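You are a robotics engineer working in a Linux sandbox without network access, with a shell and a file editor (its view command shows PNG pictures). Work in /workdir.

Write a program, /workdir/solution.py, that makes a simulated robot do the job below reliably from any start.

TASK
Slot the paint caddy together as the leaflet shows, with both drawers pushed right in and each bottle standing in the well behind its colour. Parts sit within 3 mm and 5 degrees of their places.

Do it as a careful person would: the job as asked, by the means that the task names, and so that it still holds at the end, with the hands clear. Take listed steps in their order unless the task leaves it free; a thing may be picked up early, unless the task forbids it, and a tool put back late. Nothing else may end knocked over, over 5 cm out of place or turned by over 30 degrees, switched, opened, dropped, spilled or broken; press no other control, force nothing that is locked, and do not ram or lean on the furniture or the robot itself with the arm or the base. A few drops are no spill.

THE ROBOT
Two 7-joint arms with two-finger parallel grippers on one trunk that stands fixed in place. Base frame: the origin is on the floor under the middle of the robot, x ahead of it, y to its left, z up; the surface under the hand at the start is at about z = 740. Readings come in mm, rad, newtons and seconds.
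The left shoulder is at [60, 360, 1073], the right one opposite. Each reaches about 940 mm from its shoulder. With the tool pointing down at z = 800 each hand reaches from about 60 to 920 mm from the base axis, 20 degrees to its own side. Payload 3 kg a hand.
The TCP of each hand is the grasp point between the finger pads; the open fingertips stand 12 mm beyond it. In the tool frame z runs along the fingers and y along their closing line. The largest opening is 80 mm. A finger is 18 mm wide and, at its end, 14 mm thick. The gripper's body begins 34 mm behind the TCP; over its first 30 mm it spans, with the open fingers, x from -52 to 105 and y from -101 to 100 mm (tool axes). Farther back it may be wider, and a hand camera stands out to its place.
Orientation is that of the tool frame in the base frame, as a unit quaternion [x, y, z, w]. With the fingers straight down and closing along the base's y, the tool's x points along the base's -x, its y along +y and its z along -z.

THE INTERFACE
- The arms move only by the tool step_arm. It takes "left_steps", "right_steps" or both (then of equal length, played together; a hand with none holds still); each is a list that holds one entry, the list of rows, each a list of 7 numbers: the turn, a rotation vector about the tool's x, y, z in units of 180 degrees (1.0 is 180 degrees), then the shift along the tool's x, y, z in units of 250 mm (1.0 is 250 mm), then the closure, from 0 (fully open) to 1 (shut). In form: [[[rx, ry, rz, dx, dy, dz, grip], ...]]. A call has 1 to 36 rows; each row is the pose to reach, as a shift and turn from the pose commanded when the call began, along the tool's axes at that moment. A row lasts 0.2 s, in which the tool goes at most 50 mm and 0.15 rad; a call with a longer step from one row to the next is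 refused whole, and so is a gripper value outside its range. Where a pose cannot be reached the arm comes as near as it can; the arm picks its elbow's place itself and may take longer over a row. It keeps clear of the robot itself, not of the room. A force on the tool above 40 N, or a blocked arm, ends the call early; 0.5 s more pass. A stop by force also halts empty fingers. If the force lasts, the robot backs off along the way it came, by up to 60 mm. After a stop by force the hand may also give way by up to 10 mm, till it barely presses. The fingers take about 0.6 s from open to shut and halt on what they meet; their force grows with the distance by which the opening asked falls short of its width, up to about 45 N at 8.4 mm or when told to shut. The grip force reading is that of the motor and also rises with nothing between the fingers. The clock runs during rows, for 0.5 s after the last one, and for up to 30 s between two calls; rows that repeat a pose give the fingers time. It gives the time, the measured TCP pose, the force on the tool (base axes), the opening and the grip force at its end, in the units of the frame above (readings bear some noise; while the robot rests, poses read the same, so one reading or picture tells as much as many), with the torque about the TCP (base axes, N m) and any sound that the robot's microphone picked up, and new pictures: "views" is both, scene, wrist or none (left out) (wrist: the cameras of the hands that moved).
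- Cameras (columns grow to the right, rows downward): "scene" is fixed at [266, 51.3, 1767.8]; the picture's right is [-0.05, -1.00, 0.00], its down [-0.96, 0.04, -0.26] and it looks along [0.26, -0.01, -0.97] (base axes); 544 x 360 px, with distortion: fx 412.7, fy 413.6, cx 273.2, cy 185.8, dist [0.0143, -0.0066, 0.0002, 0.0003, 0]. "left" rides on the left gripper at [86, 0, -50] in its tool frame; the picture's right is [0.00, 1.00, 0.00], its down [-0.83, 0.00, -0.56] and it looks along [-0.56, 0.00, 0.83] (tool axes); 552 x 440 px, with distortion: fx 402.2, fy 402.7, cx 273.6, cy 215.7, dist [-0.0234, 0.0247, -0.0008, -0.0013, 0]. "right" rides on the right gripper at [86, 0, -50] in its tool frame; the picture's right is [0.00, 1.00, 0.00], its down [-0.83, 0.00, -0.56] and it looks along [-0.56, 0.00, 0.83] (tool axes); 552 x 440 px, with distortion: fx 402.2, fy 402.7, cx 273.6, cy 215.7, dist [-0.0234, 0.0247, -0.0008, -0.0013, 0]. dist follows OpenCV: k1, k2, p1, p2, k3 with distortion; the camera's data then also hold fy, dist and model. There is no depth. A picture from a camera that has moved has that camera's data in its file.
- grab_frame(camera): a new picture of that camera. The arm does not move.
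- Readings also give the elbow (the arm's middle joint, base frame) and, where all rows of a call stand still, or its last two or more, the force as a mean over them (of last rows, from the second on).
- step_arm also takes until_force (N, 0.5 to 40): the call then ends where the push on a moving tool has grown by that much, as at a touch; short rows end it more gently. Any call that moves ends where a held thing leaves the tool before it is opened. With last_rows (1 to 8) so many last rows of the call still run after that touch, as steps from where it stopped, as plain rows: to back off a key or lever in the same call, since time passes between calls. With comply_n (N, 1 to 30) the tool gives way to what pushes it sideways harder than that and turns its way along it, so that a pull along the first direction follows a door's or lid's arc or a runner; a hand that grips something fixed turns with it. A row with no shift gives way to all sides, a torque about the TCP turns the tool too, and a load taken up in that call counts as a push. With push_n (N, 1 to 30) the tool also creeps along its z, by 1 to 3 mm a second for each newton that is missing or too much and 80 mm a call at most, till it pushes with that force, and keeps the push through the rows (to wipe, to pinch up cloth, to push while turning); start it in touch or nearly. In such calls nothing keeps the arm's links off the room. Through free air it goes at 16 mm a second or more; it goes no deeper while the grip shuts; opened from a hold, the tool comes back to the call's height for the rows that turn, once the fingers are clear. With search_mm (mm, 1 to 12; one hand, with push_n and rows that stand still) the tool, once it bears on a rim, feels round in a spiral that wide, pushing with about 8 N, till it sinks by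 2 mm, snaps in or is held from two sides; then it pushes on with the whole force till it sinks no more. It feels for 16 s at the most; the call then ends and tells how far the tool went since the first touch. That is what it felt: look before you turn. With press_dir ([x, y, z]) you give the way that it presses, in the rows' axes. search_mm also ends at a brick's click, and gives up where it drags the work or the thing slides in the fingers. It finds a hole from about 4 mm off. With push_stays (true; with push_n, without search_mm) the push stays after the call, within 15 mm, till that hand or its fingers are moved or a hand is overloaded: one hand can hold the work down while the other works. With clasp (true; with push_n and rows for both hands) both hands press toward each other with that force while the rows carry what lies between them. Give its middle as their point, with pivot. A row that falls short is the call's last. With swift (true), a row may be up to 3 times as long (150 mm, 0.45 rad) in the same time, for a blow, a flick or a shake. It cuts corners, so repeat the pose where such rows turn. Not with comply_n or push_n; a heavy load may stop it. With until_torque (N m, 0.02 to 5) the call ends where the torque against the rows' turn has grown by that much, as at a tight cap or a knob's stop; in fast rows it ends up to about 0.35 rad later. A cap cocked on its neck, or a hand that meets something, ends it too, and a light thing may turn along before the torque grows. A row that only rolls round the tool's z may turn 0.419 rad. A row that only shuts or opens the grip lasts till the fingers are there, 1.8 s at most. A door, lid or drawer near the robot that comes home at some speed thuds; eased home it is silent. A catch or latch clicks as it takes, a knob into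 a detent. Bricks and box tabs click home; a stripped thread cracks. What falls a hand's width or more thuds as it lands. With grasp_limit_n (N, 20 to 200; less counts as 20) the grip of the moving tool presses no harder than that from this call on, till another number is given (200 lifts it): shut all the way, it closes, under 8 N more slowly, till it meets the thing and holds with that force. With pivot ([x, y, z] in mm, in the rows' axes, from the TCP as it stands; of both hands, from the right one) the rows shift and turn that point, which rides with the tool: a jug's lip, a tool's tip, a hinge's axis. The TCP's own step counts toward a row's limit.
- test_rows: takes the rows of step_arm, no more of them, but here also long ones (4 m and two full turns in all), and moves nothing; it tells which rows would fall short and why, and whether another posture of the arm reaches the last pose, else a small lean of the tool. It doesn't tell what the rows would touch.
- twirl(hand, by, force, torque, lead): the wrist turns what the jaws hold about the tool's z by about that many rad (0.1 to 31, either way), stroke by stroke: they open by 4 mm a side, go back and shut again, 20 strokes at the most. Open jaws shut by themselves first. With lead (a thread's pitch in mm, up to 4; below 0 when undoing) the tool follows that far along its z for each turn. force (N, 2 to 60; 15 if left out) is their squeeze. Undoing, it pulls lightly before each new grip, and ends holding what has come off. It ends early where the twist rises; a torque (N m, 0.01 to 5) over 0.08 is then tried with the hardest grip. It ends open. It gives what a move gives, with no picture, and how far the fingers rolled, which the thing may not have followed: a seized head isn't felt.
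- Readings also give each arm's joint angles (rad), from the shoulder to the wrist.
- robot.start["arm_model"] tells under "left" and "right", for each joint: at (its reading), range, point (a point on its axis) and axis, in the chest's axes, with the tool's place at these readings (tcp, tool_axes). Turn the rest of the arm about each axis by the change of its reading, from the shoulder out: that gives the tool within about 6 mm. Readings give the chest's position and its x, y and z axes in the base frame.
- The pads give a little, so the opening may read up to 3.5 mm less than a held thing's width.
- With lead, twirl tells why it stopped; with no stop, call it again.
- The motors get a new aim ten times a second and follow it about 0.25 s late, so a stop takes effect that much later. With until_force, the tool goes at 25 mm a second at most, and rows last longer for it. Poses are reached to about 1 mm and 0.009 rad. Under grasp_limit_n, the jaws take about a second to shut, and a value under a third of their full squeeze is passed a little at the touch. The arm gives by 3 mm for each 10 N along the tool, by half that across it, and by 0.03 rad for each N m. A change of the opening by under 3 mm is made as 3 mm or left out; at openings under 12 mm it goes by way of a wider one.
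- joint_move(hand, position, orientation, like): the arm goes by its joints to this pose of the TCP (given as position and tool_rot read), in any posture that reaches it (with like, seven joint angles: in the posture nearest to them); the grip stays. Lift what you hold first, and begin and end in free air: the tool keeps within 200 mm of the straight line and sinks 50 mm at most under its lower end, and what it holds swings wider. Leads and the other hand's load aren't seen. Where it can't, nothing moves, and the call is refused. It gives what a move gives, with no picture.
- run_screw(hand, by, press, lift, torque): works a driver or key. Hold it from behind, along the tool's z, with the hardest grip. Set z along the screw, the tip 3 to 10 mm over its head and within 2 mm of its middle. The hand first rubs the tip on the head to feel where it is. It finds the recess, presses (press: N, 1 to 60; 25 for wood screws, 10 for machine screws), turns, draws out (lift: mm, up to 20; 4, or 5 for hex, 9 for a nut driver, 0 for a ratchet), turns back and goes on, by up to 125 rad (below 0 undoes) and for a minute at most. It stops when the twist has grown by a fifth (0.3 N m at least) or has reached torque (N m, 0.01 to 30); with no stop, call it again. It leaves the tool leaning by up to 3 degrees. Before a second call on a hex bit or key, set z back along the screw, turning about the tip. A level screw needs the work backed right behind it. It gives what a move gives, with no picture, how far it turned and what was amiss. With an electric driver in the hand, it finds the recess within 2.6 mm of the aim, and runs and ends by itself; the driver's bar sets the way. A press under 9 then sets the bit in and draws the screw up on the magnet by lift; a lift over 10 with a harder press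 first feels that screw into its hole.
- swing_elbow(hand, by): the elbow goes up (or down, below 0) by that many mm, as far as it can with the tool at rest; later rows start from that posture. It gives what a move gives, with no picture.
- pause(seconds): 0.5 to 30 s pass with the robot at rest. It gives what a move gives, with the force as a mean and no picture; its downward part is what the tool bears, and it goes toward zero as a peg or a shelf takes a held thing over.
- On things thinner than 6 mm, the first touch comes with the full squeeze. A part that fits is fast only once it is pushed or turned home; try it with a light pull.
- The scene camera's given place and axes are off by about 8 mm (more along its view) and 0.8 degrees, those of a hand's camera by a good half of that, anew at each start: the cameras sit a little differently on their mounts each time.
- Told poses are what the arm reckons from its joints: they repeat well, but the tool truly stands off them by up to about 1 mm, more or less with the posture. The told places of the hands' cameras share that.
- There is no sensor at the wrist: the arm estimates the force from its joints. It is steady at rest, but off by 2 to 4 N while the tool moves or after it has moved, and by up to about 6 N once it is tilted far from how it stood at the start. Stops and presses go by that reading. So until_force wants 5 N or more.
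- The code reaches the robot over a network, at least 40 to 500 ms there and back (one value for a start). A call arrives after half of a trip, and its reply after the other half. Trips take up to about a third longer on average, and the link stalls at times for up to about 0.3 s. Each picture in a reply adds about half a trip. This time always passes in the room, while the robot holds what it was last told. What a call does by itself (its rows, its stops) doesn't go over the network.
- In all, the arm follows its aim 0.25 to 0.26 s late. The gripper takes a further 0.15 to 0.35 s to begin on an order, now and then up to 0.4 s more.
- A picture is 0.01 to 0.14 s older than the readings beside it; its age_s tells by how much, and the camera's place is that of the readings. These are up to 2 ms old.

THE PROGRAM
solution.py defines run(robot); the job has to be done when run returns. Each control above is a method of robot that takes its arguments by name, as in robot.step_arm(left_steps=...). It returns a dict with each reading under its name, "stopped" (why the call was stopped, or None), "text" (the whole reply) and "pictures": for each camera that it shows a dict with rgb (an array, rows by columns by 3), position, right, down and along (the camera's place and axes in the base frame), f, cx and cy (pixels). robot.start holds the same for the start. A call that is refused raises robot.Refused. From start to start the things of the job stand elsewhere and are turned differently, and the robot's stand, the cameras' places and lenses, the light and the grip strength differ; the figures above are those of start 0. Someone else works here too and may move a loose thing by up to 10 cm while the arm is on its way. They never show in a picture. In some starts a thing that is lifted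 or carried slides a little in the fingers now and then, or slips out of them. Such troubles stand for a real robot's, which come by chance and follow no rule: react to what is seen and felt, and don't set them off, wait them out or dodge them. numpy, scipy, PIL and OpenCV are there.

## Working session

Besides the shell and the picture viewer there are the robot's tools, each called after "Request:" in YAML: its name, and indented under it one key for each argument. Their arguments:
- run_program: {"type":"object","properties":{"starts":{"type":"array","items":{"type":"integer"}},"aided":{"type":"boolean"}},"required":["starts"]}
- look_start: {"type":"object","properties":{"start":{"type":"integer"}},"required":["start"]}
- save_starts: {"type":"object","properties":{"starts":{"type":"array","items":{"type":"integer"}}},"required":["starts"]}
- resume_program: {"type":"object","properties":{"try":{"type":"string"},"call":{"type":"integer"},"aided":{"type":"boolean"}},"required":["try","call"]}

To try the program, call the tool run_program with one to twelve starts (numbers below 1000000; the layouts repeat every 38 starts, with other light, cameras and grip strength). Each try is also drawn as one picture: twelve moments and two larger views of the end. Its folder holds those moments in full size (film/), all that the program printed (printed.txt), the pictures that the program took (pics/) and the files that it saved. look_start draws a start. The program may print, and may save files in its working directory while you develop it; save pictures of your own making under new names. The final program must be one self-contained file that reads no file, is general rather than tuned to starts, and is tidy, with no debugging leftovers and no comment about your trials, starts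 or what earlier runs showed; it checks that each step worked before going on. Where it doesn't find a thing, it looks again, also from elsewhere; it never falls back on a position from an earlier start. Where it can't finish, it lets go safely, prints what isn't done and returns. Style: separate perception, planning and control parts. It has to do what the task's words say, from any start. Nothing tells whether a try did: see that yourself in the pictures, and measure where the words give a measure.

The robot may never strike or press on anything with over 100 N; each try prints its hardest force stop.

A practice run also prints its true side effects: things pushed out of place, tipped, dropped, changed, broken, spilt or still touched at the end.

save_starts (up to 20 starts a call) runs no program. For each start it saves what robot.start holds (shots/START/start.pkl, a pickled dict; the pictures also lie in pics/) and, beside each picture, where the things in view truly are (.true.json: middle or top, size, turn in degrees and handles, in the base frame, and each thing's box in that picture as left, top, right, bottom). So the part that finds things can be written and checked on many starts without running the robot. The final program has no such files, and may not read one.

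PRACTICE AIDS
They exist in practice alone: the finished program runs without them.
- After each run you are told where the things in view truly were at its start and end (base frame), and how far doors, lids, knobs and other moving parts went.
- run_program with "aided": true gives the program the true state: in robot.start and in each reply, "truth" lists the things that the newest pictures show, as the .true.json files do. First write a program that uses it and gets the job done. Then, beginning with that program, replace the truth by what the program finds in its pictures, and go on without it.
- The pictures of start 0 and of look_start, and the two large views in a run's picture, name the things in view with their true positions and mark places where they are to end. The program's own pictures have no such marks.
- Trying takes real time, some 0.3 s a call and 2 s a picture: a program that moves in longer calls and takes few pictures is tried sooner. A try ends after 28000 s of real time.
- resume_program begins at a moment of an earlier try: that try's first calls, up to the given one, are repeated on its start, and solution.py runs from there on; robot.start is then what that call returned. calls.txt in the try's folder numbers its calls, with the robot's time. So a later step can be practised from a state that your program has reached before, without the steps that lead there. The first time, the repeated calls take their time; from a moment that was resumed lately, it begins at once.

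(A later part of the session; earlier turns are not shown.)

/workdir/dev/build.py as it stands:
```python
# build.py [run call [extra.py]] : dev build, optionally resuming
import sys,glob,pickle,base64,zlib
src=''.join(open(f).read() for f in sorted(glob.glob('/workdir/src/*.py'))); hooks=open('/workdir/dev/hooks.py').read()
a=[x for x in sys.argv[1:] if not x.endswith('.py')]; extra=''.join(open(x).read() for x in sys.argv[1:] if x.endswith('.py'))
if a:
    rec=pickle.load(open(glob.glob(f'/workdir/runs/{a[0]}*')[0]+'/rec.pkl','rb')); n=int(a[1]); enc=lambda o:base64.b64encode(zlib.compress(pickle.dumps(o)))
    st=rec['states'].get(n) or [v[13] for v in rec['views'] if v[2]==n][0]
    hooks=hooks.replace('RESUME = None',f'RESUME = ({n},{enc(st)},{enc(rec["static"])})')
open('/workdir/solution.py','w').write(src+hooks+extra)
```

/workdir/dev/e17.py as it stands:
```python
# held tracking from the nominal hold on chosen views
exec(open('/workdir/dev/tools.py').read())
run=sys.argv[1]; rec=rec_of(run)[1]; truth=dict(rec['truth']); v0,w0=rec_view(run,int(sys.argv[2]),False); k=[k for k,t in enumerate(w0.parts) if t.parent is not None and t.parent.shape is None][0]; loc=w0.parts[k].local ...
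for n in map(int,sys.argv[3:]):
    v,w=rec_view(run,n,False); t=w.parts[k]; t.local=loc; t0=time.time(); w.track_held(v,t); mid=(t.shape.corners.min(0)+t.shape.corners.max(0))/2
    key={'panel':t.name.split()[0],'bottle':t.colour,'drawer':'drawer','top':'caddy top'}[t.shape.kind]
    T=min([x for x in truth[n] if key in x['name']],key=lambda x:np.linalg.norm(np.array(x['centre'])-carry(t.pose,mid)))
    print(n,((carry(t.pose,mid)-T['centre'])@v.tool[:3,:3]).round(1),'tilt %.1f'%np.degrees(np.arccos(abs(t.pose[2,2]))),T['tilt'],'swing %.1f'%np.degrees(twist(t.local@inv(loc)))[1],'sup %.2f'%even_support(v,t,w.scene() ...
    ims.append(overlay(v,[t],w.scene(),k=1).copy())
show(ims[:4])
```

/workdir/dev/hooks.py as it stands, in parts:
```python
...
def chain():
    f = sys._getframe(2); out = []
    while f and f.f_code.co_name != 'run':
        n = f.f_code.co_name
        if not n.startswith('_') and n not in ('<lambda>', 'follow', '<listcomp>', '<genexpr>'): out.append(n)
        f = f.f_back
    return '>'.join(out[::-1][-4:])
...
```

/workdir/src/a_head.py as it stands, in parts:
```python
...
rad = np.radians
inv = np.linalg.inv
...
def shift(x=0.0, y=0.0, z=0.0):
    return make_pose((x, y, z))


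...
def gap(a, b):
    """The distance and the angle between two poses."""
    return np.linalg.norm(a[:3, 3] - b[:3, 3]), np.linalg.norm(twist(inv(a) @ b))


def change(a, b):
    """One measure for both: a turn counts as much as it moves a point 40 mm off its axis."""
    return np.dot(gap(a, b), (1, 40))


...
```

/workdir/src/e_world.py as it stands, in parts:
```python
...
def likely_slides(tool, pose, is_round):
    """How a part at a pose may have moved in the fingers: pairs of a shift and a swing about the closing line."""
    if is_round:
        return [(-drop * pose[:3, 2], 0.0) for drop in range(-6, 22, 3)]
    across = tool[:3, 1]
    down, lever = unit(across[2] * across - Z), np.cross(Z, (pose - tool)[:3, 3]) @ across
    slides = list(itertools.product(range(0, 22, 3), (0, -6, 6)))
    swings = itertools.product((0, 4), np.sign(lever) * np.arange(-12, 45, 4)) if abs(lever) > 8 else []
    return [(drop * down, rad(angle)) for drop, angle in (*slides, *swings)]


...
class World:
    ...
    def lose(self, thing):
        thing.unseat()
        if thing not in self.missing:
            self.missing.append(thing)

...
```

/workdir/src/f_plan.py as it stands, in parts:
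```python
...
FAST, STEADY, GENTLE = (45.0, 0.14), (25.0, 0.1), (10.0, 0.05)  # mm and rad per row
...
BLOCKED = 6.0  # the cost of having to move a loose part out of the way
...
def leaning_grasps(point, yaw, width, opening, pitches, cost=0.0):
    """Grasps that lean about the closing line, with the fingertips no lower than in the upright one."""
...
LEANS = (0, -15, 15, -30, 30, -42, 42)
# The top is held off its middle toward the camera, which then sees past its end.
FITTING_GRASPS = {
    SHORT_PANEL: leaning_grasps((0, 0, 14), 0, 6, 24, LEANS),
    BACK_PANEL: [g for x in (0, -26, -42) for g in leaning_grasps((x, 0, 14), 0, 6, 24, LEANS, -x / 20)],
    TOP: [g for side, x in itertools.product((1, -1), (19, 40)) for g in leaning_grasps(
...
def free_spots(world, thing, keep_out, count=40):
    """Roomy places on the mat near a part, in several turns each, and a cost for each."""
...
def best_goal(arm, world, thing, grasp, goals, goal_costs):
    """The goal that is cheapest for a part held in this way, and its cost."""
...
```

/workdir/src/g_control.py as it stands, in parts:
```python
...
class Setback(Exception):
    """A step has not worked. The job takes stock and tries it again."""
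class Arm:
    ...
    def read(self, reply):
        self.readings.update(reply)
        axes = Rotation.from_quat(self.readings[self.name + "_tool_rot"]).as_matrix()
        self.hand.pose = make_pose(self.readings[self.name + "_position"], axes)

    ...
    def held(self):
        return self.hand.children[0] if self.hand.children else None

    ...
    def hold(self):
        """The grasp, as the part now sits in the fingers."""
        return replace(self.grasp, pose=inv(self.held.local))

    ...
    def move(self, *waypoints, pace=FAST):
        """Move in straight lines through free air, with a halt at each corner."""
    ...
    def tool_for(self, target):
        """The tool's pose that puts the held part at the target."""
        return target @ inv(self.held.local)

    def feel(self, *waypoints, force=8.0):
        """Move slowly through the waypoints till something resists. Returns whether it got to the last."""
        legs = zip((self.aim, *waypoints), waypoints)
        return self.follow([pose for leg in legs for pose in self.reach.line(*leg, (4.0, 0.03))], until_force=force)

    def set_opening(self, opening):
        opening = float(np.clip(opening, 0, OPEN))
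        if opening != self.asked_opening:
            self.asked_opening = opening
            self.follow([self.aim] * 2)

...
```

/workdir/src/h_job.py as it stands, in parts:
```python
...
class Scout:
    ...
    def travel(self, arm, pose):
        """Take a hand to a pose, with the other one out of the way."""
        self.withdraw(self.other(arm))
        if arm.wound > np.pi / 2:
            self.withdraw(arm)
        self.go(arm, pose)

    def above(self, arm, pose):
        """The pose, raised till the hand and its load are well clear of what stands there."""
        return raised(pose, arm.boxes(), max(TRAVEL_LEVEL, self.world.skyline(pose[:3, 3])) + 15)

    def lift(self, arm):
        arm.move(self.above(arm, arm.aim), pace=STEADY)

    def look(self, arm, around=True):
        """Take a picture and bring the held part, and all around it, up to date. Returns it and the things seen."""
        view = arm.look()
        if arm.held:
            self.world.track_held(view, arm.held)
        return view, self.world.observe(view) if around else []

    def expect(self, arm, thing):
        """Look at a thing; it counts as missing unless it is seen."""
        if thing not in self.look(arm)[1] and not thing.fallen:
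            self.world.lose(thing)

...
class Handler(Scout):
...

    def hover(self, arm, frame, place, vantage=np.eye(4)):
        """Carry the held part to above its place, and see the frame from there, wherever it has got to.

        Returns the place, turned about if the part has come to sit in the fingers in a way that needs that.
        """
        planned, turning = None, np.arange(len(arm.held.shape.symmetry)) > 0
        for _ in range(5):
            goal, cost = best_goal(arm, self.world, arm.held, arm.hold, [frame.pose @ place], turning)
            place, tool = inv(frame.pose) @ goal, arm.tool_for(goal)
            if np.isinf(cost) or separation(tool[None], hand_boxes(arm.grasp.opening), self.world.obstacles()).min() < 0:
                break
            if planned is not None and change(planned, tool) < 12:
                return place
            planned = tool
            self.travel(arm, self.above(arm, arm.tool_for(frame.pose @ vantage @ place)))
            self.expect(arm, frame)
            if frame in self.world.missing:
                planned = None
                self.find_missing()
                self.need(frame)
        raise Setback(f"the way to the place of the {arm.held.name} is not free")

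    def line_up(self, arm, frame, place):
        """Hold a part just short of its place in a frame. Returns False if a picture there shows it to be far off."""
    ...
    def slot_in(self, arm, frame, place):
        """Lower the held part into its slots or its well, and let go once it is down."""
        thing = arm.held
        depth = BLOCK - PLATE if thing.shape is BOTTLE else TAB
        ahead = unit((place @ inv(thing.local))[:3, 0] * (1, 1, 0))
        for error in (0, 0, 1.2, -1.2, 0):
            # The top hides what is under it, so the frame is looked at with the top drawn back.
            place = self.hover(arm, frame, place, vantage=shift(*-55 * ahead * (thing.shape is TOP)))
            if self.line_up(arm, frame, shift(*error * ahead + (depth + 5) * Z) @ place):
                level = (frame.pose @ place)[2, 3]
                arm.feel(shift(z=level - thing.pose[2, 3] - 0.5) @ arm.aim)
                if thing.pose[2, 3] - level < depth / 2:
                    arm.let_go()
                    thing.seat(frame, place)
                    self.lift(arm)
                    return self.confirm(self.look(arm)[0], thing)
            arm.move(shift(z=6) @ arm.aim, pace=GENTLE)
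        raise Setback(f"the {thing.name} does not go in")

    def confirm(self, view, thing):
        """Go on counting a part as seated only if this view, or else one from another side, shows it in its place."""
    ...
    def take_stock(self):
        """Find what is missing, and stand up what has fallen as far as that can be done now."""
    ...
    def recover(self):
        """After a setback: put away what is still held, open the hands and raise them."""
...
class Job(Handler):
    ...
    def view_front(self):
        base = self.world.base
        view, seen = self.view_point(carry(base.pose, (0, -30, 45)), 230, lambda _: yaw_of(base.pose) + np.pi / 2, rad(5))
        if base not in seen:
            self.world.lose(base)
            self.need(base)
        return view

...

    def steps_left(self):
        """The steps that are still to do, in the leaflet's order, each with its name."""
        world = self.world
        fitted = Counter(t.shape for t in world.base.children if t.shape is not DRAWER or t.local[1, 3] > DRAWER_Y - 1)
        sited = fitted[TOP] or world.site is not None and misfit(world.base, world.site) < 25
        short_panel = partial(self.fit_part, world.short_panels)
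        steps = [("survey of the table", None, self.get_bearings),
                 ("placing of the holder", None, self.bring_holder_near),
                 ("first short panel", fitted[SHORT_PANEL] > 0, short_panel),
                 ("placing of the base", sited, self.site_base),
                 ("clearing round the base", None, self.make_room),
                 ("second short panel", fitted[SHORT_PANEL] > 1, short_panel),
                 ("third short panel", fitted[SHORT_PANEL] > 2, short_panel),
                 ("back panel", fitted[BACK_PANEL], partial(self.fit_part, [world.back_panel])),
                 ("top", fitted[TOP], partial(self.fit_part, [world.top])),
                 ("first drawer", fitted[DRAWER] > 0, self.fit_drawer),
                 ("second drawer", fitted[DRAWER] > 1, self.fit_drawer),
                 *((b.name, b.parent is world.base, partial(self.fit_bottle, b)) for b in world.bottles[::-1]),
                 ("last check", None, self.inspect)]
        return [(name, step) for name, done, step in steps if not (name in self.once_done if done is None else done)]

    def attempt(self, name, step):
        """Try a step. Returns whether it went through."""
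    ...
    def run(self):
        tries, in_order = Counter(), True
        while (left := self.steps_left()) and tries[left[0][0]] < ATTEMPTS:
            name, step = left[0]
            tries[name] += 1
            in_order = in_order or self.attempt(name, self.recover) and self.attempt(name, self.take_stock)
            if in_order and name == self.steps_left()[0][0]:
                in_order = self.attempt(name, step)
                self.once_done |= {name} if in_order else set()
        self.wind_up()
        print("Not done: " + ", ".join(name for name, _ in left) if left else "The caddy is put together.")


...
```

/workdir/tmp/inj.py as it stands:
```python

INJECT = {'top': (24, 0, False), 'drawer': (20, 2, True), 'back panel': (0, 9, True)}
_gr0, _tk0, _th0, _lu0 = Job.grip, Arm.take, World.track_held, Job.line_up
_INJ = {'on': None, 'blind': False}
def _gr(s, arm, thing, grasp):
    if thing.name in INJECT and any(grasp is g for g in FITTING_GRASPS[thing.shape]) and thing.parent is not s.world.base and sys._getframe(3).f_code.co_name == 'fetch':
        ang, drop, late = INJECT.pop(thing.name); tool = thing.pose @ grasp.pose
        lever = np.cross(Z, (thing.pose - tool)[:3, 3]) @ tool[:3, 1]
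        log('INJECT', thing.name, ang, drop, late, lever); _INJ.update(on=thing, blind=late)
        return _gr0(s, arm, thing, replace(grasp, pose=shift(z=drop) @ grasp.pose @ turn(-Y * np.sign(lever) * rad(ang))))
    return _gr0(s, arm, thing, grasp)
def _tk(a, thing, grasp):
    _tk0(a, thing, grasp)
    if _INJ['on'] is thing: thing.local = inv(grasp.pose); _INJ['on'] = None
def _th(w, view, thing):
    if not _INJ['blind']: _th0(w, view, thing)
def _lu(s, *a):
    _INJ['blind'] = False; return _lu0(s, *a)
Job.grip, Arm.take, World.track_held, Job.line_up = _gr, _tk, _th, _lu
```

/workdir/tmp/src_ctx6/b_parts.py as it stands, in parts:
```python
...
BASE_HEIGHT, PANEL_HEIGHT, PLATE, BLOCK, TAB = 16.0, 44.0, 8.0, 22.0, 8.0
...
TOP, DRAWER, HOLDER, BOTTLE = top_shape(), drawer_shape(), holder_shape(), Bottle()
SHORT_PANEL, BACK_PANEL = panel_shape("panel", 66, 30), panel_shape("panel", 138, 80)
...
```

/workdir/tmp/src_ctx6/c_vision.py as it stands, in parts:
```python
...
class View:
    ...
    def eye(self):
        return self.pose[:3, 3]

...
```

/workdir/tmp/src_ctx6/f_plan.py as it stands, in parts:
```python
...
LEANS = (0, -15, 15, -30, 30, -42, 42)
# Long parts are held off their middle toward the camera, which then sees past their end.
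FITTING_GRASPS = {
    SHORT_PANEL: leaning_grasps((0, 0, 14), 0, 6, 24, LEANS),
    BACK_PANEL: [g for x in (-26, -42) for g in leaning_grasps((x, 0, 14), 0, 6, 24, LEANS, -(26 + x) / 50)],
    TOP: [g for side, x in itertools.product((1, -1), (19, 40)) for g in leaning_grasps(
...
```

```bash
cd /workdir && python - <<'E'
def sub(f, old, new, n=1):
    s = open(f).read(); assert s.count(old) == n, (f, old, s.count(old)); open(f, 'w').write(s.replace(old, new))
G, H, F, W = 'src/g_control.py', 'src/h_job.py', 'src/f_plan.py', 'src/e_world.py'
sub(F, '''# The top is held off its middle toward the camera, which then sees past its end.
''', '''# Long parts are held off their middle toward the camera, which then sees past their end.
''')
sub(F, '''[g for x in (0, -26, -42) for g in leaning_grasps((x, 0, 14), 0, 6, 24, LEANS, -x / 20)]''',
       '''[g for x in (-26, -42) for g in leaning_grasps((x, 0, 14), 0, 6, 24, LEANS, -(26 + x) / 50)]''')
sub(H, '''            self.expect(arm, frame)
            if frame in self.world.missing:
''', '''            if frame not in self.look(arm)[1] and change(planned, arm.tool_for(frame.pose @ place)) < 12:
                self.world.lose(frame)
            if frame in self.world.missing:
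''')
sub(H, '''            # The top hides what is under it, so the frame is looked at with the top drawn back.
            place = self.hover(arm, frame, place, vantage=shift(*-55 * ahead * (thing.shape is TOP)))
            if self.line_up(arm, frame, shift(*error * ahead + (depth + 5) * Z) @ place):
''', '''            place = self.hover(arm, frame, place, vantage)
            ready = shift(*error * ahead + (depth + 5) * Z) @ place
            if thing.shape is BACK_PANEL:
                arm.move(arm.tool_for(frame.pose @ vantage @ ready), pace=GENTLE)
            if self.line_up(arm, frame, ready):
''')
sub(H, '''        for error in (0, 0, 1.2, -1.2, 0):
''', '''        # The top would hide the frame from the camera, and the back panel would graze the short ones on its way down.
        vantage = shift(*{TOP: -55 * ahead, BACK_PANEL: 6 * Y}.get(thing.shape, 0 * Y))
        for error in (0, 0, 1.2, -1.2, 0):
''')
sub(H, "def hover(self, arm, frame, place, vantage=np.eye(4)):", "def hover(self, arm, frame, place, vantage):")
sub(H, '''    def steps_left(self):
''', '''    def review(self):
        """After a setback: free the hands, see to what is astray, and see that no panel has been knocked out."""
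        self.recover()
        self.take_stock()
        if self.world.base.children and self.world.top.parent is not self.world.base:
            view = self.view_front()
            for panel in list(self.world.base.children):
                self.confirm(view, panel)

    def steps_left(self):
''')
sub(H, "in_order = in_order or self.attempt(name, self.recover) and self.attempt(name, self.take_stock)", "in_order = in_order or self.attempt(name, self.review)")
sub(W, "np.sign(lever) * np.arange(-12, 45, 4))", "range(-40, 41, 4))")
E
python dev/e17.py 022_start22 128 128 131 136 147 138 141 144 150 152 154
```

```text
128 [ 0.   0.6 -2.1] tilt 0.8 0 swing -0.7 sup 0.79 0.7s
131 [ 2.  -0.1  0.6] tilt 16.3 19 swing -16.9 sup 0.88 0.7s
136 [-1.2 -0.4 -8.7] tilt 22.9 12 swing -38.0 sup 0.94 0.7s
147 [-1.3 -0.2 -9.3] tilt 21.9 10 swing -38.4 sup 0.91 0.7s
138 [-1.5  0.1 -8.2] tilt 23.6 13 swing -38.0 sup 0.94 0.7s
141 [-1.8 -0.5 -8.2] tilt 22.8 12 swing -37.9 sup 0.92 0.7s
144 [-0.5 -0.5 -9.1] tilt 21.8 11 swing -38.1 sup 0.96 0.7s
150 [-0.9 -0.1 -9.4] tilt 20.6 9 swing -38.2 sup 0.96 0.7s
152 [ 0.4 -0.4 -0.8] tilt 10.0 10 swing -26.7 sup 0.87 0.7s
154 [-0.8  0.3 -8.7] tilt 21.8 11 swing -37.9 sup 0.96 0.7s
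```

```bash
cd /workdir && python - <<'E'
def sub(f, old, new, n=1):
    s = open(f).read(); assert s.count(old) == n, (f, old, s.count(old)); open(f, 'w').write(s.replace(old, new))
G, H, F, W = 'src/g_control.py', 'src/h_job.py', 'src/f_plan.py', 'src/e_world.py'
sub(H, '''    def hover(self, arm, frame, place, vantage):
''', '''    def regrip(self, arm):
        """Stand the held panel on the mat, let it settle between the fingers and take it afresh."""
        panel, grasp = arm.held, arm.grasp
        spots, costs = free_spots(self.world, panel, ())
        goal, cost = best_goal(arm, self.world, panel, grasp, shift(z=PANEL_HEIGHT / 2 + TAB) @ spots, costs)
        if cost > BLOCKED:
            raise Setback(f"there is no place to stand the {panel.name}")
        self.travel(arm, self.above(arm, goal @ grasp.pose))
        arm.feel(shift(z=-4) @ goal @ grasp.pose, force=15)
        arm.set_opening(grasp.width + 5)
        arm.feel(goal @ grasp.pose)
        panel.local = inv(grasp.pose)
        arm.set_opening(0)
        self.lift(arm)

    def hover(self, arm, frame, place, vantage):
''')
sub(H, '''        for _ in range(5):
            goal, cost = best_goal(arm, self.world, arm.held, arm.hold, [frame.pose @ place], turning)
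''', '''        for _ in range(5):
            # The camera sees a held panel edge on, too poorly to place one that has swung.
            if arm.held.shape.kind == "panel" and gap(arm.hold.pose, arm.grasp.pose)[1] > rad(7):
                self.regrip(arm)
                planned = None
            goal, cost = best_goal(arm, self.world, arm.held, arm.hold, [frame.pose @ place], turning)
''')
E
sed -i "s/^INJECT = .*/INJECT = {'back panel': (24, 0, False), 'short panel': (0, 11, True), 'drawer': (30, 0, False)}/" tmp/inj.py; python dev/build.py tmp/inj.py
```

```text
(no output)
```

Request:
run_program:
  starts: [28,29]
  aided: true

```text
start 28: the program ran to its end; ended at 573 s after 291 calls; force stops 0; side effects: none; picture: runs/028_start28/film.png
truly, at the start (base frame, mm): slotted caddy base middle [577.0, 23.0, 748.0], turned 119.0 degrees; short upright panel middle [707.0, 143.0, 778.0], turned -90.0 degrees; short upright panel middle [749.0, 143.0, 778.0], turned -90.0 degrees; short upright panel middle [791.0, 143.0, 778.0], turned -90.0 degrees; long back panel middle [833.0, 143.0, 778.0], turned -90.0 degrees; caddy top middle [761.0, -49.0, 751.0], turned 68.0 degrees; small caddy drawer middle [566.0, -163.0, 761.0], turned 87.0 degrees; small caddy drawer middle [720.0, -199.0, 761.0], turned -90.0 degrees; sealed red wash middle [778.0, -326.0, 779.0], turned 6.0 degrees; sealed green wash middle [560.0, 182.0, 779.0], turned -6.0 degrees; sealed blue wash middle [615.0, -307.0, 779.0], turned -176.0 degrees; panel holder middle [770.0, 143.0, 748.0], turned -90.0 degrees; pink mould half middle [630.0, 460.0, 749.0], turned -97.0 degrees; clamp bar middle [730.0, 425.0, 745.0], turned -87.0 degrees
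truly, at the end (base frame, mm): slotted caddy base middle [563.0, -2.0, 748.0], turned -106.0 degrees; short upright panel middle [577.0, 63.0, 778.0], turned -16.0 degrees; short upright panel middle [542.0, -64.0, 778.0], turned -15.0 degrees; long back panel middle [595.0, -11.0, 778.0], turned -106.0 degrees; caddy top middle [564.0, -2.0, 812.0], turned -106.0 degrees; sealed red wash middle [570.0, 36.0, 848.0], turned 89.0 degrees; sealed green wash middle [560.0, -2.0, 848.0], turned -156.0 degrees; sealed blue wash middle [550.0, -37.0, 848.0], turned 154.0 degrees; model barrel middle [525.0, -665.0, 752.0], turned -90.0 degrees; pink mould half middle [630.0, 460.0, 749.0], turned -97.0 degrees; figurine middle [615.0, -655.0, 753.0], turned -75.0 degrees
back panel: something is in the way of the back panel
first drawer: something is in the way of the drawer
second drawer: the drawer has been moved
The caddy is put together.

start 29: the program ran to its end; ended at 601 s after 283 calls; force stops 0; side effects: none; picture: runs/028_start29/film.png
truly, at the start (base frame, mm): slotted caddy base middle [623.0, 95.0, 748.0], turned 98.0 degrees; short upright panel middle [561.0, 286.0, 778.0], turned -67.0 degrees; short upright panel middle [600.0, 303.0, 778.0], turned -67.0 degrees; short upright panel middle [639.0, 319.0, 778.0], turned -67.0 degrees; long back panel middle [677.0, 335.0, 778.0], turned -67.0 degrees; caddy top middle [745.0, -123.0, 751.0], turned 83.0 degrees; small caddy drawer middle [589.0, -70.0, 761.0], turned -106.0 degrees; small caddy drawer middle [483.0, -141.0, 761.0], turned 16.0 degrees; sealed red wash middle [478.0, -26.0, 779.0], turned 86.0 degrees; sealed green wash middle [478.0, 58.0, 779.0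], turned -12.0 degrees; sealed blue wash middle [774.0, 294.0, 779.0], turned -32.0 degrees; panel holder middle [619.0, 311.0, 748.0], turned -67.0 degrees; pink mould half middle [580.0, 560.0, 749.0], turned -97.0 degrees; paint caddy leaflet middle [922.0, 52.0, 873.0], turned -89.0 degrees; clamp bar middle [680.0, 525.0, 745.0], turned -87.0 degrees
truly, at the end (base frame, mm): slotted caddy base middle [683.0, 80.0, 748.0], turned -91.0 degrees; short upright panel middle [680.0, 80.0, 778.0], turned 0.0 degrees; short upright panel middle [681.0, 146.0, 778.0], turned -1.0 degrees; short upright panel middle [678.0, 14.0, 778.0], turned -1.0 degrees; long back panel middle [717.0, 79.0, 778.0], turned -91.0 degrees; caddy top middle [684.0, 80.0, 812.0], turned -91.0 degrees; small caddy drawer middle [681.0, 113.0, 777.0], turned -91.0 degrees; small caddy drawer middle [679.0, 47.0, 777.0], turned -91.0 degrees; sealed red wash middle [680.0, 117.0, 848.0], turned -7.0 degrees; sealed green wash middle [681.0, 79.0, 848.0], turned 32.0 degrees; sealed blue wash middle [679.0, 41.0, 848.0], turned -122.0 degrees; model barrel middle [475.0, -565.0, 752.0], turned -90.0 degrees; figurine middle [565.0, -555.0, 753.0], turned -75.0 degrees; pink mould half middle [580.0, 560.0, 749.0], turned -97.0 degrees; brown box left front ear middle [464.0, -664.0, 741.0], turned to -0.0 degrees (shut 90.0, open 0.0); brown box left side middle [551.0, -664.0, 741.0], turned to -0.0 degrees (shut 90.0, open 0.0)
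truly, parts that move: brown box left back ear turns from 90 (shut) to 0 (open) degrees: 0 at the start, 0 to 0 on the way, 0 at the end; brown box left lid wing turns from 90 (shut) to 0 (open) degrees: 0 at the start, 0 to 0 on the way, 0 at the end; brown box left front ear turns from 90 (shut) to 0 (open) degrees: -0 at the start, -0 to -0 on the way, -0 at the end; brown box left side turns from 90 (shut) to 0 (open) degrees: -0 at the start, -0 to -0 on the way, -0 at the end
The caddy is put together.
```

```bash
cd /workdir && python dev/st.py 028; python dev/e11.py 028 2>/dev/null; grep -h regrip runs/028*/log.txt | sed -E 's/ +/ /g; s/J \[.*//' | cut -c1-150
```

```text
028_start28 J1 0.9 J3 1.0 swing 12 jm 2 picks 13 hover 10 lineup 11 feel 8 dr 4 conf F/N 0 0 reach 0 front [-37.4, -37.4]
     33 64.8 INJECT short panel 0 11 True 7.701731788742833e-06
      48   95.2 HELD short panel d=[ 0.23 0.02 11.12] r=[ 0.19 -0.66 -0.08] sup=[ 0.94 64. ] cpu0.3
     103 198.7 INJECT back panel 24 0 False 41.99804366254478
     105 203.0 SETBACK fit_part>fetch>pick>grip something is in the way of the back panel
     146 285.2 INJECT drawer 30 0 False -21.000000000000053
     149 292.7 SETBACK enter_drawer>fetch>pick>grip something is in the way of the drawer
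     190 371.2 SETBACK fetch>park>pick>grip the drawer has been moved
028_start29 J1 0.8 J3 0.6 swing 8 jm 2 picks 11 hover 12 lineup 10 feel 8 dr 4 conf F/N 0 0 reach 0 front [-37.4, -37.1]
     34 72.8 INJECT short panel 0 11 True -0.012971814761560622
      49  106.3 HELD short panel d=[-0.16 0.17 9.09] r=[ 0.11 -1.61 -0.01] sup=[ 0.92 64. ] cpu0.3
     97 197.1 INJECT back panel 24 0 False 25.999999999999982
     108  217.8 HELD back panel d=[7.26 0.1 9.32] r=[ 0.18 23.7 0.08] sup=[ 1. 34.] cpu0.9
     160 334.6 INJECT drawer 30 0 False -21.000000000000007
     172  369.9 HELD drawer d=[-21.67 0.26 0.64] r=[ 0.2 -29.54 -0.03] sup=[ 1. 104.] cpu1.0
start28 46 f art>slot_in>hover>look short panel err [ -0.6   1.  -11.2] tilt 0.4 1 moved 0 lean 0.0
start29 47 f art>slot_in>hover>look short panel err [ 0.8  0.3 -9.6] tilt 0.1 0 moved 0 lean 0.0
start29 108  art>slot_in>hover>look back panel err [-0.6  0.5 -0.4] tilt 23.8 24 moved 0 lean 0.0
start29 117  art>slot_in>hover>look back panel err [ 0.4  0.2 -0.3] tilt 0.6 0 moved 12.4 lean 0.0
start29 172  nter_drawer>hover>look drawer err [-0.5  0.4 -0.1] tilt 29.5 30 moved 0 lean 15.0
 110 232.3 l hover>regrip>feel>command 35 [426.2, 175.1, 783.4] F [0, 0, 1] w 5.7 stopped in row 35 (left hand): the force 
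 111 233.8 l hover>regrip>set_opening>command 2 [426.1, 175.1, 783.4] F [0, 0, 1] w 10.5 
 112 234.9 l hover>regrip>feel>command 1 [425.3, 175.3, 783.4] F [0, 0, 0] w 10.5 
 113 236.6 l hover>regrip>set_opening>command 2 [425.3, 175.3, 783.5] F [0, 0, 1] w 5.7 
 114 238.8 l regrip>lift>move>command 6 [425.1, 174.8, 889.4] F [-1, 1, -2] w 5.7 
```

```bash
cd /workdir && sed -i "s/('<lambda>', 'follow', /('<lambda>', 'follow', 'command', /" dev/hooks.py && python dev/build.py
```

```text
(no output)
```

Request:
run_program:
  starts: [30,31,32,33,34,35,36,37]
  aided: true

```text
start 30: the program ran to its end; ended at 576 s after 318 calls; force stops 0; side effects: none; picture: runs/029_start30/film.png
truly, at the start (base frame, mm): slotted caddy base middle [698.0, -124.0, 748.0], turned 18.0 degrees; short upright panel middle [532.0, 169.0, 778.0], turned -125.0 degrees; short upright panel middle [566.0, 145.0, 778.0], turned -125.0 degrees; short upright panel middle [601.0, 121.0, 778.0], turned -125.0 degrees; long back panel middle [635.0, 98.0, 778.0], turned -125.0 degrees; caddy top middle [738.0, -295.0, 751.0], turned 115.0 degrees; small caddy drawer middle [558.0, -223.0, 761.0], turned 158.0 degrees; small caddy drawer middle [588.0, -362.0, 761.0], turned -155.0 degrees; sealed red wash middle [565.0, -107.0, 779.0], turned 76.0 degrees; sealed green wash middle [506.0, -93.0, 779.0], turned 50.0 degrees; sealed blue wash middle [784.0, 9.0, 779.0], turned -103.0 degrees; panel holder middle [583.0, 133.0, 748.0], turned -125.0 degrees; clamp bar middle [680.0, 375.0, 745.0], turned -87.0 degrees; pink mould half middle [580.0, 410.0, 749.0], turned -97.0 degrees; sealed casting stone tub middle [950.0, 255.0, 813.0], turned -98.0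 degrees
truly, at the end (base frame, mm): slotted caddy base middle [582.0, -81.0, 748.0], turned -104.0 degrees; short upright panel middle [578.0, -80.0, 778.0], turned 166.0 degrees; short upright panel middle [594.0, -16.0, 778.0], turned -14.0 degrees; short upright panel middle [562.0, -144.0, 778.0], turned 166.0 degrees; long back panel middle [614.0, -89.0, 778.0], turned -104.0 degrees; caddy top middle [583.0, -81.0, 811.0], turned -104.0 degrees; small caddy drawer middle [571.0, -112.0, 777.0], turned -104.0 degrees; small caddy drawer middle [587.0, -48.0, 777.0], turned -104.0 degrees; sealed red wash middle [588.0, -44.0, 848.0], turned -23.0 degrees; sealed green wash middle [578.0, -80.0, 848.0], turned 127.0 degrees; sealed blue wash middle [570.0, -118.0, 848.0], turned -2.0 degrees; pink mould half middle [580.0, 410.0, 749.0], turned -97.0 degrees; model barrel middle [475.0, -715.0, 752.0], turned -90.0 degrees; mould clamp base middle [625.0, 590.0, 774.0], turned -90.0 degrees; figurine middle [565.0, -705.0, 753.0], turned -75.0 degrees; clamp bar middle [680.0, 375.0, 745.0], turned -87.0 degrees
The caddy is put together.

start 31: the program ran to its end; ended at 968 s after 531 calls; force stops 0; side effects: none; picture: runs/029_start31/film.png
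truly, at the start (base frame, mm): slotted caddy base middle [549.0, -7.0, 748.0], turned -142.0 degrees; short upright panel middle [623.0, 241.0, 778.0], turned -104.0 degrees; short upright panel middle [664.0, 231.0, 778.0], turned -104.0 degrees; short upright panel middle [705.0, 221.0, 778.0], turned -104.0 degrees; long back panel middle [746.0, 211.0, 778.0], turned -104.0 degrees; caddy top middle [775.0, 11.0, 751.0], turned 103.0 degrees; small caddy drawer middle [683.0, -126.0, 761.0], turned -172.0 degrees; small caddy drawer middle [622.0, -274.0, 761.0], turned 64.0 degrees; sealed red wash middle [665.0, -32.0, 779.0], turned 90.0 degrees; sealed green wash middle [816.0, 167.0, 779.0], turned 171.0 degrees; sealed blue wash middle [496.0, 113.0, 779.0], turned 74.0 degrees; panel holder middle [684.0, 226.0, 748.0], turned -104.0 degrees; pink mould half middle [630.0, 460.0, 749.0], turned -97.0 degrees; clamp bar middle [730.0, 425.0, 745.0], turned -87.0 degrees
truly, at the end (base frame, mm): slotted caddy base middle [545.0, -19.0, 748.0], turned -76.0 degrees; short upright panel middle [541.0, -20.0, 778.0], turned 14.0 degrees; short upright panel middle [558.0, -84.0, 778.0], turned 15.0 degrees; short upright panel middle [525.0, 43.0, 778.0], turned -166.0 degrees; long back panel middle [577.0, -11.0, 778.0], turned -76.0 degrees; caddy top middle [546.0, -19.0, 812.0], turned -76.0 degrees; small caddy drawer middle [550.0, -52.0, 777.0], turned -76.0 degrees; small caddy drawer middle [534.0, 12.0, 777.0], turned -76.0 degrees; sealed red wash middle [533.0, 16.0, 848.0], turned -152.0 degrees; sealed green wash middle [542.0, -21.0, 848.0], turned 118.0 degrees; sealed blue wash middle [551.0, -58.0, 848.0], turned 90.0 degrees; model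 barrel middle [525.0, -665.0, 752.0], turned -90.0 degrees; pink mould half middle [630.0, 460.0, 749.0], turned -97.0 degrees; figurine middle [615.0, -655.0, 753.0], turned -75.0 degrees
third short panel: the short panel has slipped out of the fingers
third short panel: the short panel has slipped out of the fingers
third short panel: no short panel is ready to be taken
second drawer: the drawer has slipped out of the fingers
green bottle: the green bottle has slipped out of the fingers
The caddy is put together.

start 32: the program ran to its end; ended at 474 s after 248 calls; force stops 0; side effects: none; picture: runs/029_start32/film.png
truly, at the start (base frame, mm): slotted caddy base middle [755.0, -87.0, 748.0], turned -14.0 degrees; short upright panel middle [536.0, 126.0, 778.0], turned -70.0 degrees; short upright panel middle [575.0, 140.0, 778.0], turned -70.0 degrees; short upright panel middle [615.0, 155.0, 778.0], turned -70.0 degrees; long back panel middle [654.0, 169.0, 778.0], turned -70.0 degrees; caddy top middle [421.0, -228.0, 751.0], turned 94.0 degrees; small caddy drawer middle [771.0, -283.0, 761.0], turned 134.0 degrees; small caddy drawer middle [607.0, -263.0, 761.0], turned -86.0 degrees; sealed red wash middle [740.0, 43.0, 779.0], turned -138.0 degrees; sealed green wash middle [572.0, -70.0, 779.0], turned 103.0 degrees; sealed blue wash middle [936.0, -319.0, 779.0], turned 152.0 degrees; panel holder middle [595.0, 148.0, 748.0], turned -70.0 degrees; pink mould half middle [630.0, 410.0, 749.0], turned -97.0 degrees; clamp bar middle [730.0, 375.0, 745.0], turned -87.0 degrees
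truly, at the end (base frame, mm): slotted caddy base middle [665.0, -40.0, 748.0], turned -72.0 degrees; short upright panel middle [661.0, -41.0, 778.0], turned -163.0 degrees; short upright panel middle [641.0, 22.0, 778.0], turned 18.0 degrees; short upright panel middle [681.0, -104.0, 778.0], turned -162.0 degrees; long back panel middle [697.0, -30.0, 778.0], turned -72.0 degrees; caddy top middle [665.0, -40.0, 812.0], turned -72.0 degrees; small caddy drawer middle [652.0, -10.0, 777.0], turned -72.0 degrees; sealed red wash middle [740.0, 43.0, 779.0], turned -138.0 degrees; sealed blue wash middle [936.0, -319.0, 779.0], turned 152.0 degrees; pink mould half middle [630.0, 410.0, 749.0], turned -97.0 degrees; model barrel middle [525.0, -715.0, 752.0], turned -90.0 degrees
blue bottle: the blue bottle is out of reach
blue bottle: the blue bottle is out of reach
blue bottle: the blue bottle is out of reach
blue bottle: the blue bottle is out of reach
blue bottle: the blue bottle is out of reach
blue bottle: the blue bottle is out of reach
blue bottle: the blue bottle is out of reach
blue bottle: the blue bottle is out of reach
Not done: blue bottle, green bottle, red bottle, last check

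start 33: the program ran to its end; ended at 913 s after 304 calls; force stops 0; side effects: none; picture: runs/029_start33/film.png
truly, at the start (base frame, mm): slotted caddy base middle [735.0, -76.0, 748.0], turned -92.0 degrees; short upright panel middle [673.0, 137.0, 778.0], turned -58.0 degrees; short upright panel middle [708.0, 160.0, 778.0], turned -58.0 degrees; short upright panel middle [744.0, 182.0, 778.0], turned -58.0 degrees; long back panel middle [779.0, 205.0, 778.0], turned -58.0 degrees; caddy top middle [820.0, -302.0, 751.0], turned -93.0 degrees; small caddy drawer middle [711.0, -210.0, 761.0], turned 71.0 degrees; small caddy drawer middle [722.0, -385.0, 761.0], turned 87.0 degrees; sealed red wash middle [834.0, -148.0, 779.0], turned 16.0 degrees; sealed green wash middle [706.0, -307.0, 779.0], turned 129.0 degrees; sealed blue wash middle [572.0, -54.0, 779.0], turned 145.0 degrees; panel holder middle [726.0, 171.0, 748.0], turned -58.0 degrees; pink mould half middle [680.0, 410.0, 749.0], turned -97.0 degrees; clamp bar middle [780.0, 375.0, 745.0], turned -87.0 degrees
truly, at the end (base frame, mm): slotted caddy base middle [540.0, 120.0, 748.0], turned -60.0 degrees; short upright panel middle [536.0, 118.0, 778.0], turned -150.0 degrees; short upright panel middle [503.0, 176.0, 778.0], turned 30.0 degrees; short upright panel middle [569.0, 61.0, 778.0], turned 30.0 degrees; long back panel middle [568.0, 137.0, 778.0], turned -60.0 degrees; caddy top middle [788.0, -496.0, 751.0], turned 86.0 degrees; small caddy drawer middle [711.0, -210.0, 761.0], turned 71.0 degrees; small caddy drawer middle [500.0, -250.0, 761.0], turned 30.0 degrees; sealed red wash middle [834.0, -148.0, 779.0], turned 16.0 degrees;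 sealed green wash middle [574.0, -376.0, 779.0], turned -36.0 degrees; sealed blue wash middle [572.0, -54.0, 779.0], turned 145.0 degrees; pink mould half middle [680.0, 410.0, 749.0], turned -97.0 degrees; model barrel middle [575.0, -715.0, 752.0], turned -90.0 degrees
top: the top has slipped out of the fingers
top: no top is ready to be taken
top: no top is ready to be taken
top: no top is ready to be taken
top: no top is ready to be taken
top: no top is ready to be taken
top: no top is ready to be taken
top: no top is ready to be taken
Not done: top, first drawer, second drawer, blue bottle, green bottle, red bottle, last check

start 34: the program ran to its end; ended at 453 s after 265 calls; force stops 0; side effects: none; picture: runs/029_start34/film.png
truly, at the start (base frame, mm): slotted caddy base middle [568.0, -42.0, 748.0], turned -13.0 degrees; short upright panel middle [503.0, 208.0, 778.0], turned -106.0 degrees; short upright panel middle [543.0, 196.0, 778.0], turned -106.0 degrees; short upright panel middle [583.0, 184.0, 778.0], turned -106.0 degrees; long back panel middle [624.0, 173.0, 778.0], turned -106.0 degrees; caddy top middle [768.0, -244.0, 751.0], turned -93.0 degrees; small caddy drawer middle [504.0, -183.0, 761.0], turned -67.0 degrees; small caddy drawer middle [627.0, -273.0, 761.0], turned 36.0 degrees; sealed red wash middle [779.0, 17.0, 779.0], turned -64.0 degrees; sealed green wash middle [703.0, 199.0, 779.0], turned -87.0 degrees; sealed blue wash middle [643.0, 65.0, 779.0], turned -166.0 degrees; panel holder middle [563.0, 190.0, 748.0], turned -106.0 degrees; pink mould half middle [580.0, 460.0, 749.0], turned -97.0 degrees; clamp bar middle [680.0, 425.0, 745.0], turned -87.0 degrees; sealed casting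 stone tub middle [950.0, 305.0, 813.0], turned -98.0 degrees; mould clamp base middle [625.0, 640.0, 774.0], turned -90.0 degrees
truly, at the end (base frame, mm): slotted caddy base middle [544.0, -19.0, 748.0], turned -74.0 degrees; short upright panel middle [541.0, -20.0, 778.0], turned -164.0 degrees; short upright panel middle [523.0, 43.0, 778.0], turned 16.0 degrees; short upright panel middle [559.0, -84.0, 778.0], turned 16.0 degrees; long back panel middle [576.0, -10.0, 778.0], turned -74.0 degrees; caddy top middle [545.0, -19.0, 812.0], turned -74.0 degrees; small caddy drawer middle [551.0, -51.0, 777.0], turned -74.0 degrees; small caddy drawer middle [532.0, 12.0, 777.0], turned -74.0 degrees; sealed red wash middle [531.0, 17.0, 848.0], turned -108.0 degrees; sealed green wash middle [541.0, -20.0, 848.0], turned -163.0 degrees; sealed blue wash middle [552.0, -56.0, 848.0], turned -29.0 degrees; pink mould half middle [580.0, 460.0, 749.0], turned -97.0 degrees; model barrel middle [475.0, -665.0, 752.0], turned -90.0 degrees; figurine middle [565.0, -655.0, 753.0], turned -75.0 degrees; mould clamp base middle [625.0, 640.0, 774.0], turned -90.0 degrees; clamp bar middle [680.0, 425.0, 745.0], turned -87.0 degrees
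truly, parts that move: brown box left front ear turns from 90 (shut) to 0 (open) degrees: -0 at the start, -0 to -0 on the way, -0 at the end
The caddy is put together.

start 35: the program ran to its end; ended at 555 s after 329 calls; force stops 0; side effects: none; picture: runs/029_start35/film.png
truly, at the start (base frame, mm): slotted caddy base middle [774.0, -47.0, 748.0], turned -66.0 degrees; short upright panel middle [717.0, 137.0, 778.0], turned -72.0 degrees; short upright panel middle [757.0, 150.0, 778.0], turned -72.0 degrees; short upright panel middle [797.0, 163.0, 778.0], turned -72.0 degrees; long back panel middle [837.0, 175.0, 778.0], turned -72.0 degrees; caddy top middle [891.0, -233.0, 751.0], turned -76.0 degrees; small caddy drawer middle [651.0, -201.0, 761.0], turned -78.0 degrees; small caddy drawer middle [718.0, -328.0, 761.0], turned -11.0 degrees; sealed red wash middle [654.0, -39.0, 779.0], turned 97.0 degrees; sealed green wash middle [616.0, -133.0, 779.0], turned 9.0 degrees; sealed blue wash middle [629.0, 14.0, 779.0], turned 87.0 degrees; panel holder middle [777.0, 156.0, 748.0], turned -72.0 degrees
truly, at the end (base frame, mm): slotted caddy base middle [664.0, -25.0, 748.0], turned -118.0 degrees; short upright panel middle [693.0, 35.0, 778.0], turned -28.0 degrees; short upright panel middle [661.0, -23.0, 778.0], turned -28.0 degrees; short upright panel middle [630.0, -81.0, 778.0], turned -28.0 degrees; long back panel middle [694.0, -41.0, 778.0], turned -118.0 degrees; caddy top middle [665.0, -25.0, 811.0], turned -118.0 degrees; small caddy drawer middle [646.0, -53.0, 777.0], turned -118.0 degrees; small caddy drawer middle [678.0, 6.0, 777.0], turned -118.0 degrees; sealed red wash middle [679.0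, 11.0, 848.0], turned 81.0 degrees; sealed green wash middle [662.0, -23.0, 848.0], turned -2.0 degrees; sealed blue wash middle [643.0, -57.0, 848.0], turned -32.0 degrees; model barrel middle [625.0, -665.0, 752.0], turned -90.0 degrees
truly, parts that move: brown box left side turns from 90 (shut) to 0 (open) degrees: -0 at the start, -0 to -0 on the way, -0 at the end
clearing round the base: the drawer has been moved
The caddy is put together.

start 36: the program ran to its end; ended at 444 s after 264 calls; force stops 0; side effects: none; picture: runs/029_start36/film.png
truly, at the start (base frame, mm): slotted caddy base middle [677.0, 24.0, 748.0], turned 178.0 degrees; short upright panel middle [557.0, 251.0, 778.0], turned -98.0 degrees; short upright panel middle [598.0, 245.0, 778.0], turned -98.0 degrees; short upright panel middle [640.0, 239.0, 778.0], turned -98.0 degrees; long back panel middle [681.0, 233.0, 778.0], turned -98.0 degrees; caddy top middle [776.0, -206.0, 751.0], turned -71.0 degrees; small caddy drawer middle [638.0, -136.0, 761.0], turned 39.0 degrees; small caddy drawer middle [564.0, -258.0, 761.0], turned -87.0 degrees; sealed red wash middle [736.0, -54.0, 779.0], turned -151.0 degrees; sealed green wash middle [716.0, 109.0, 779.0], turned 159.0 degrees; sealed blue wash middle [539.0, -37.0, 779.0], turned 116.0 degrees; panel holder middle [619.0, 242.0, 748.0], turned -98.0 degrees; pink mould half middle [630.0, 510.0, 749.0], turned -97.0 degrees; clamp bar middle [730.0, 475.0, 745.0], turned -87.0 degrees
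truly, at the end (base frame, mm): slotted caddy base middle [486.0, 80.0, 748.0], turned -76.0 degrees; short upright panel middle [467.0, 143.0, 778.0], turned 14.0 degrees; short upright panel middle [499.0, 15.0, 778.0], turned 14.0 degrees; long back panel middle [518.0, 88.0, 778.0], turned -76.0 degrees; caddy top middle [487.0, 81.0, 811.0], turned -76.0 degrees; small caddy drawer middle [475.0, 112.0, 777.0], turned -76.0 degrees; small caddy drawer middle [491.0, 48.0, 777.0], turned -76.0 degrees; sealed red wash middle [474.0, 117.0, 848.0], turned -49.0 degrees; sealed green wash middle [484.0, 79.0, 848.0], turned 83.0 degrees; sealed blue wash middle [493.0, 43.0, 848.0], turned -20.0 degrees; model barrel middle [525.0, -615.0, 752.0], turned -90.0 degrees; pink mould half middle [630.0, 510.0, 749.0], turned -97.0 degrees; figurine middle [615.0, -605.0, 753.0], turned -75.0 degrees; brown box left front ear middle [514.0, -714.0, 741.0], turned to -0.0 degrees (shut 90.0, open 0.0)
truly, parts that move: brown box left front ear turns from 90 (shut) to 0 (open) degrees: -0 at the start, -0 to -0 on the way, -0 at the end
The caddy is put together.

start 37: the program ran to its end; ended at 1090 s after 587 calls; force stops 0; side effects: none; picture: runs/029_start37/film.png
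truly, at the start (base frame, mm): slotted caddy base middle [741.0, -104.0, 748.0], turned -79.0 degrees; short upright panel middle [496.0, 96.0, 778.0], turned -79.0 degrees; short upright panel middle [538.0, 103.0, 778.0], turned -79.0 degrees; short upright panel middle [579.0, 111.0, 778.0], turned -79.0 degrees; long back panel middle [620.0, 119.0, 778.0], turned -79.0 degrees; caddy top middle [725.0, -293.0, 751.0], turned 92.0 degrees; small caddy drawer middle [479.0, -255.0, 761.0], turned -72.0 degrees; small caddy drawer middle [588.0, -321.0, 761.0], turned 90.0 degrees; sealed red wash middle [464.0, -161.0, 779.0], turned 142.0 degrees; sealed green wash middle [537.0, -79.0, 779.0], turned -20.0 degrees; sealed blue wash middle [553.0, -209.0, 779.0], turned 148.0 degrees; panel holder middle [558.0, 107.0, 748.0], turned -79.0 degrees; clamp bar middle [680.0, 325.0, 745.0], turned -87.0 degrees; pink mould half middle [580.0, 360.0, 749.0], turned -97.0 degrees; sealed casting stone tub middle [950.0, 205.0, 813.0], turned -98.0 degrees; mould clamp base middle [625.0, 540.0, 774.0], turned -90.0 degrees
truly, at the end (base frame, mm): slotted caddy base middle [667.0, -77.0, 748.0], turned -74.0 degrees; short upright panel middle [663.0, -78.0, 778.0], turned 16.0 degrees; short upright panel middle [645.0, -14.0, 778.0], turned 16.0 degrees; short upright panel middle [682.0, -141.0, 778.0], turned -163.0 degrees; long back panel middle [699.0, -67.0, 778.0], turned -74.0 degrees; caddy top middle [667.0, -77.0, 812.0], turned -74.0 degrees; sealed blue wash middle [674.0, -114.0, 849.0], turned 102.0 degrees; pink mould half middle [580.0, 360.0, 749.0], turned -97.0 degrees; model barrel middle [475.0, -765.0, 752.0], turned -90.0 degrees
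first short panel: the short panel does not go in
first short panel: the way to the place of the short panel is not free
first short panel: the short panel has slipped out of the fingers
first short panel: the way to the place of the short panel is not free
first short panel: the short panel has been moved
first short panel: the short panel has been moved
first drawer: the drawer has slipped out of the fingers
second drawer: the drawer has slipped out of the fingers
The caddy is put together.
```

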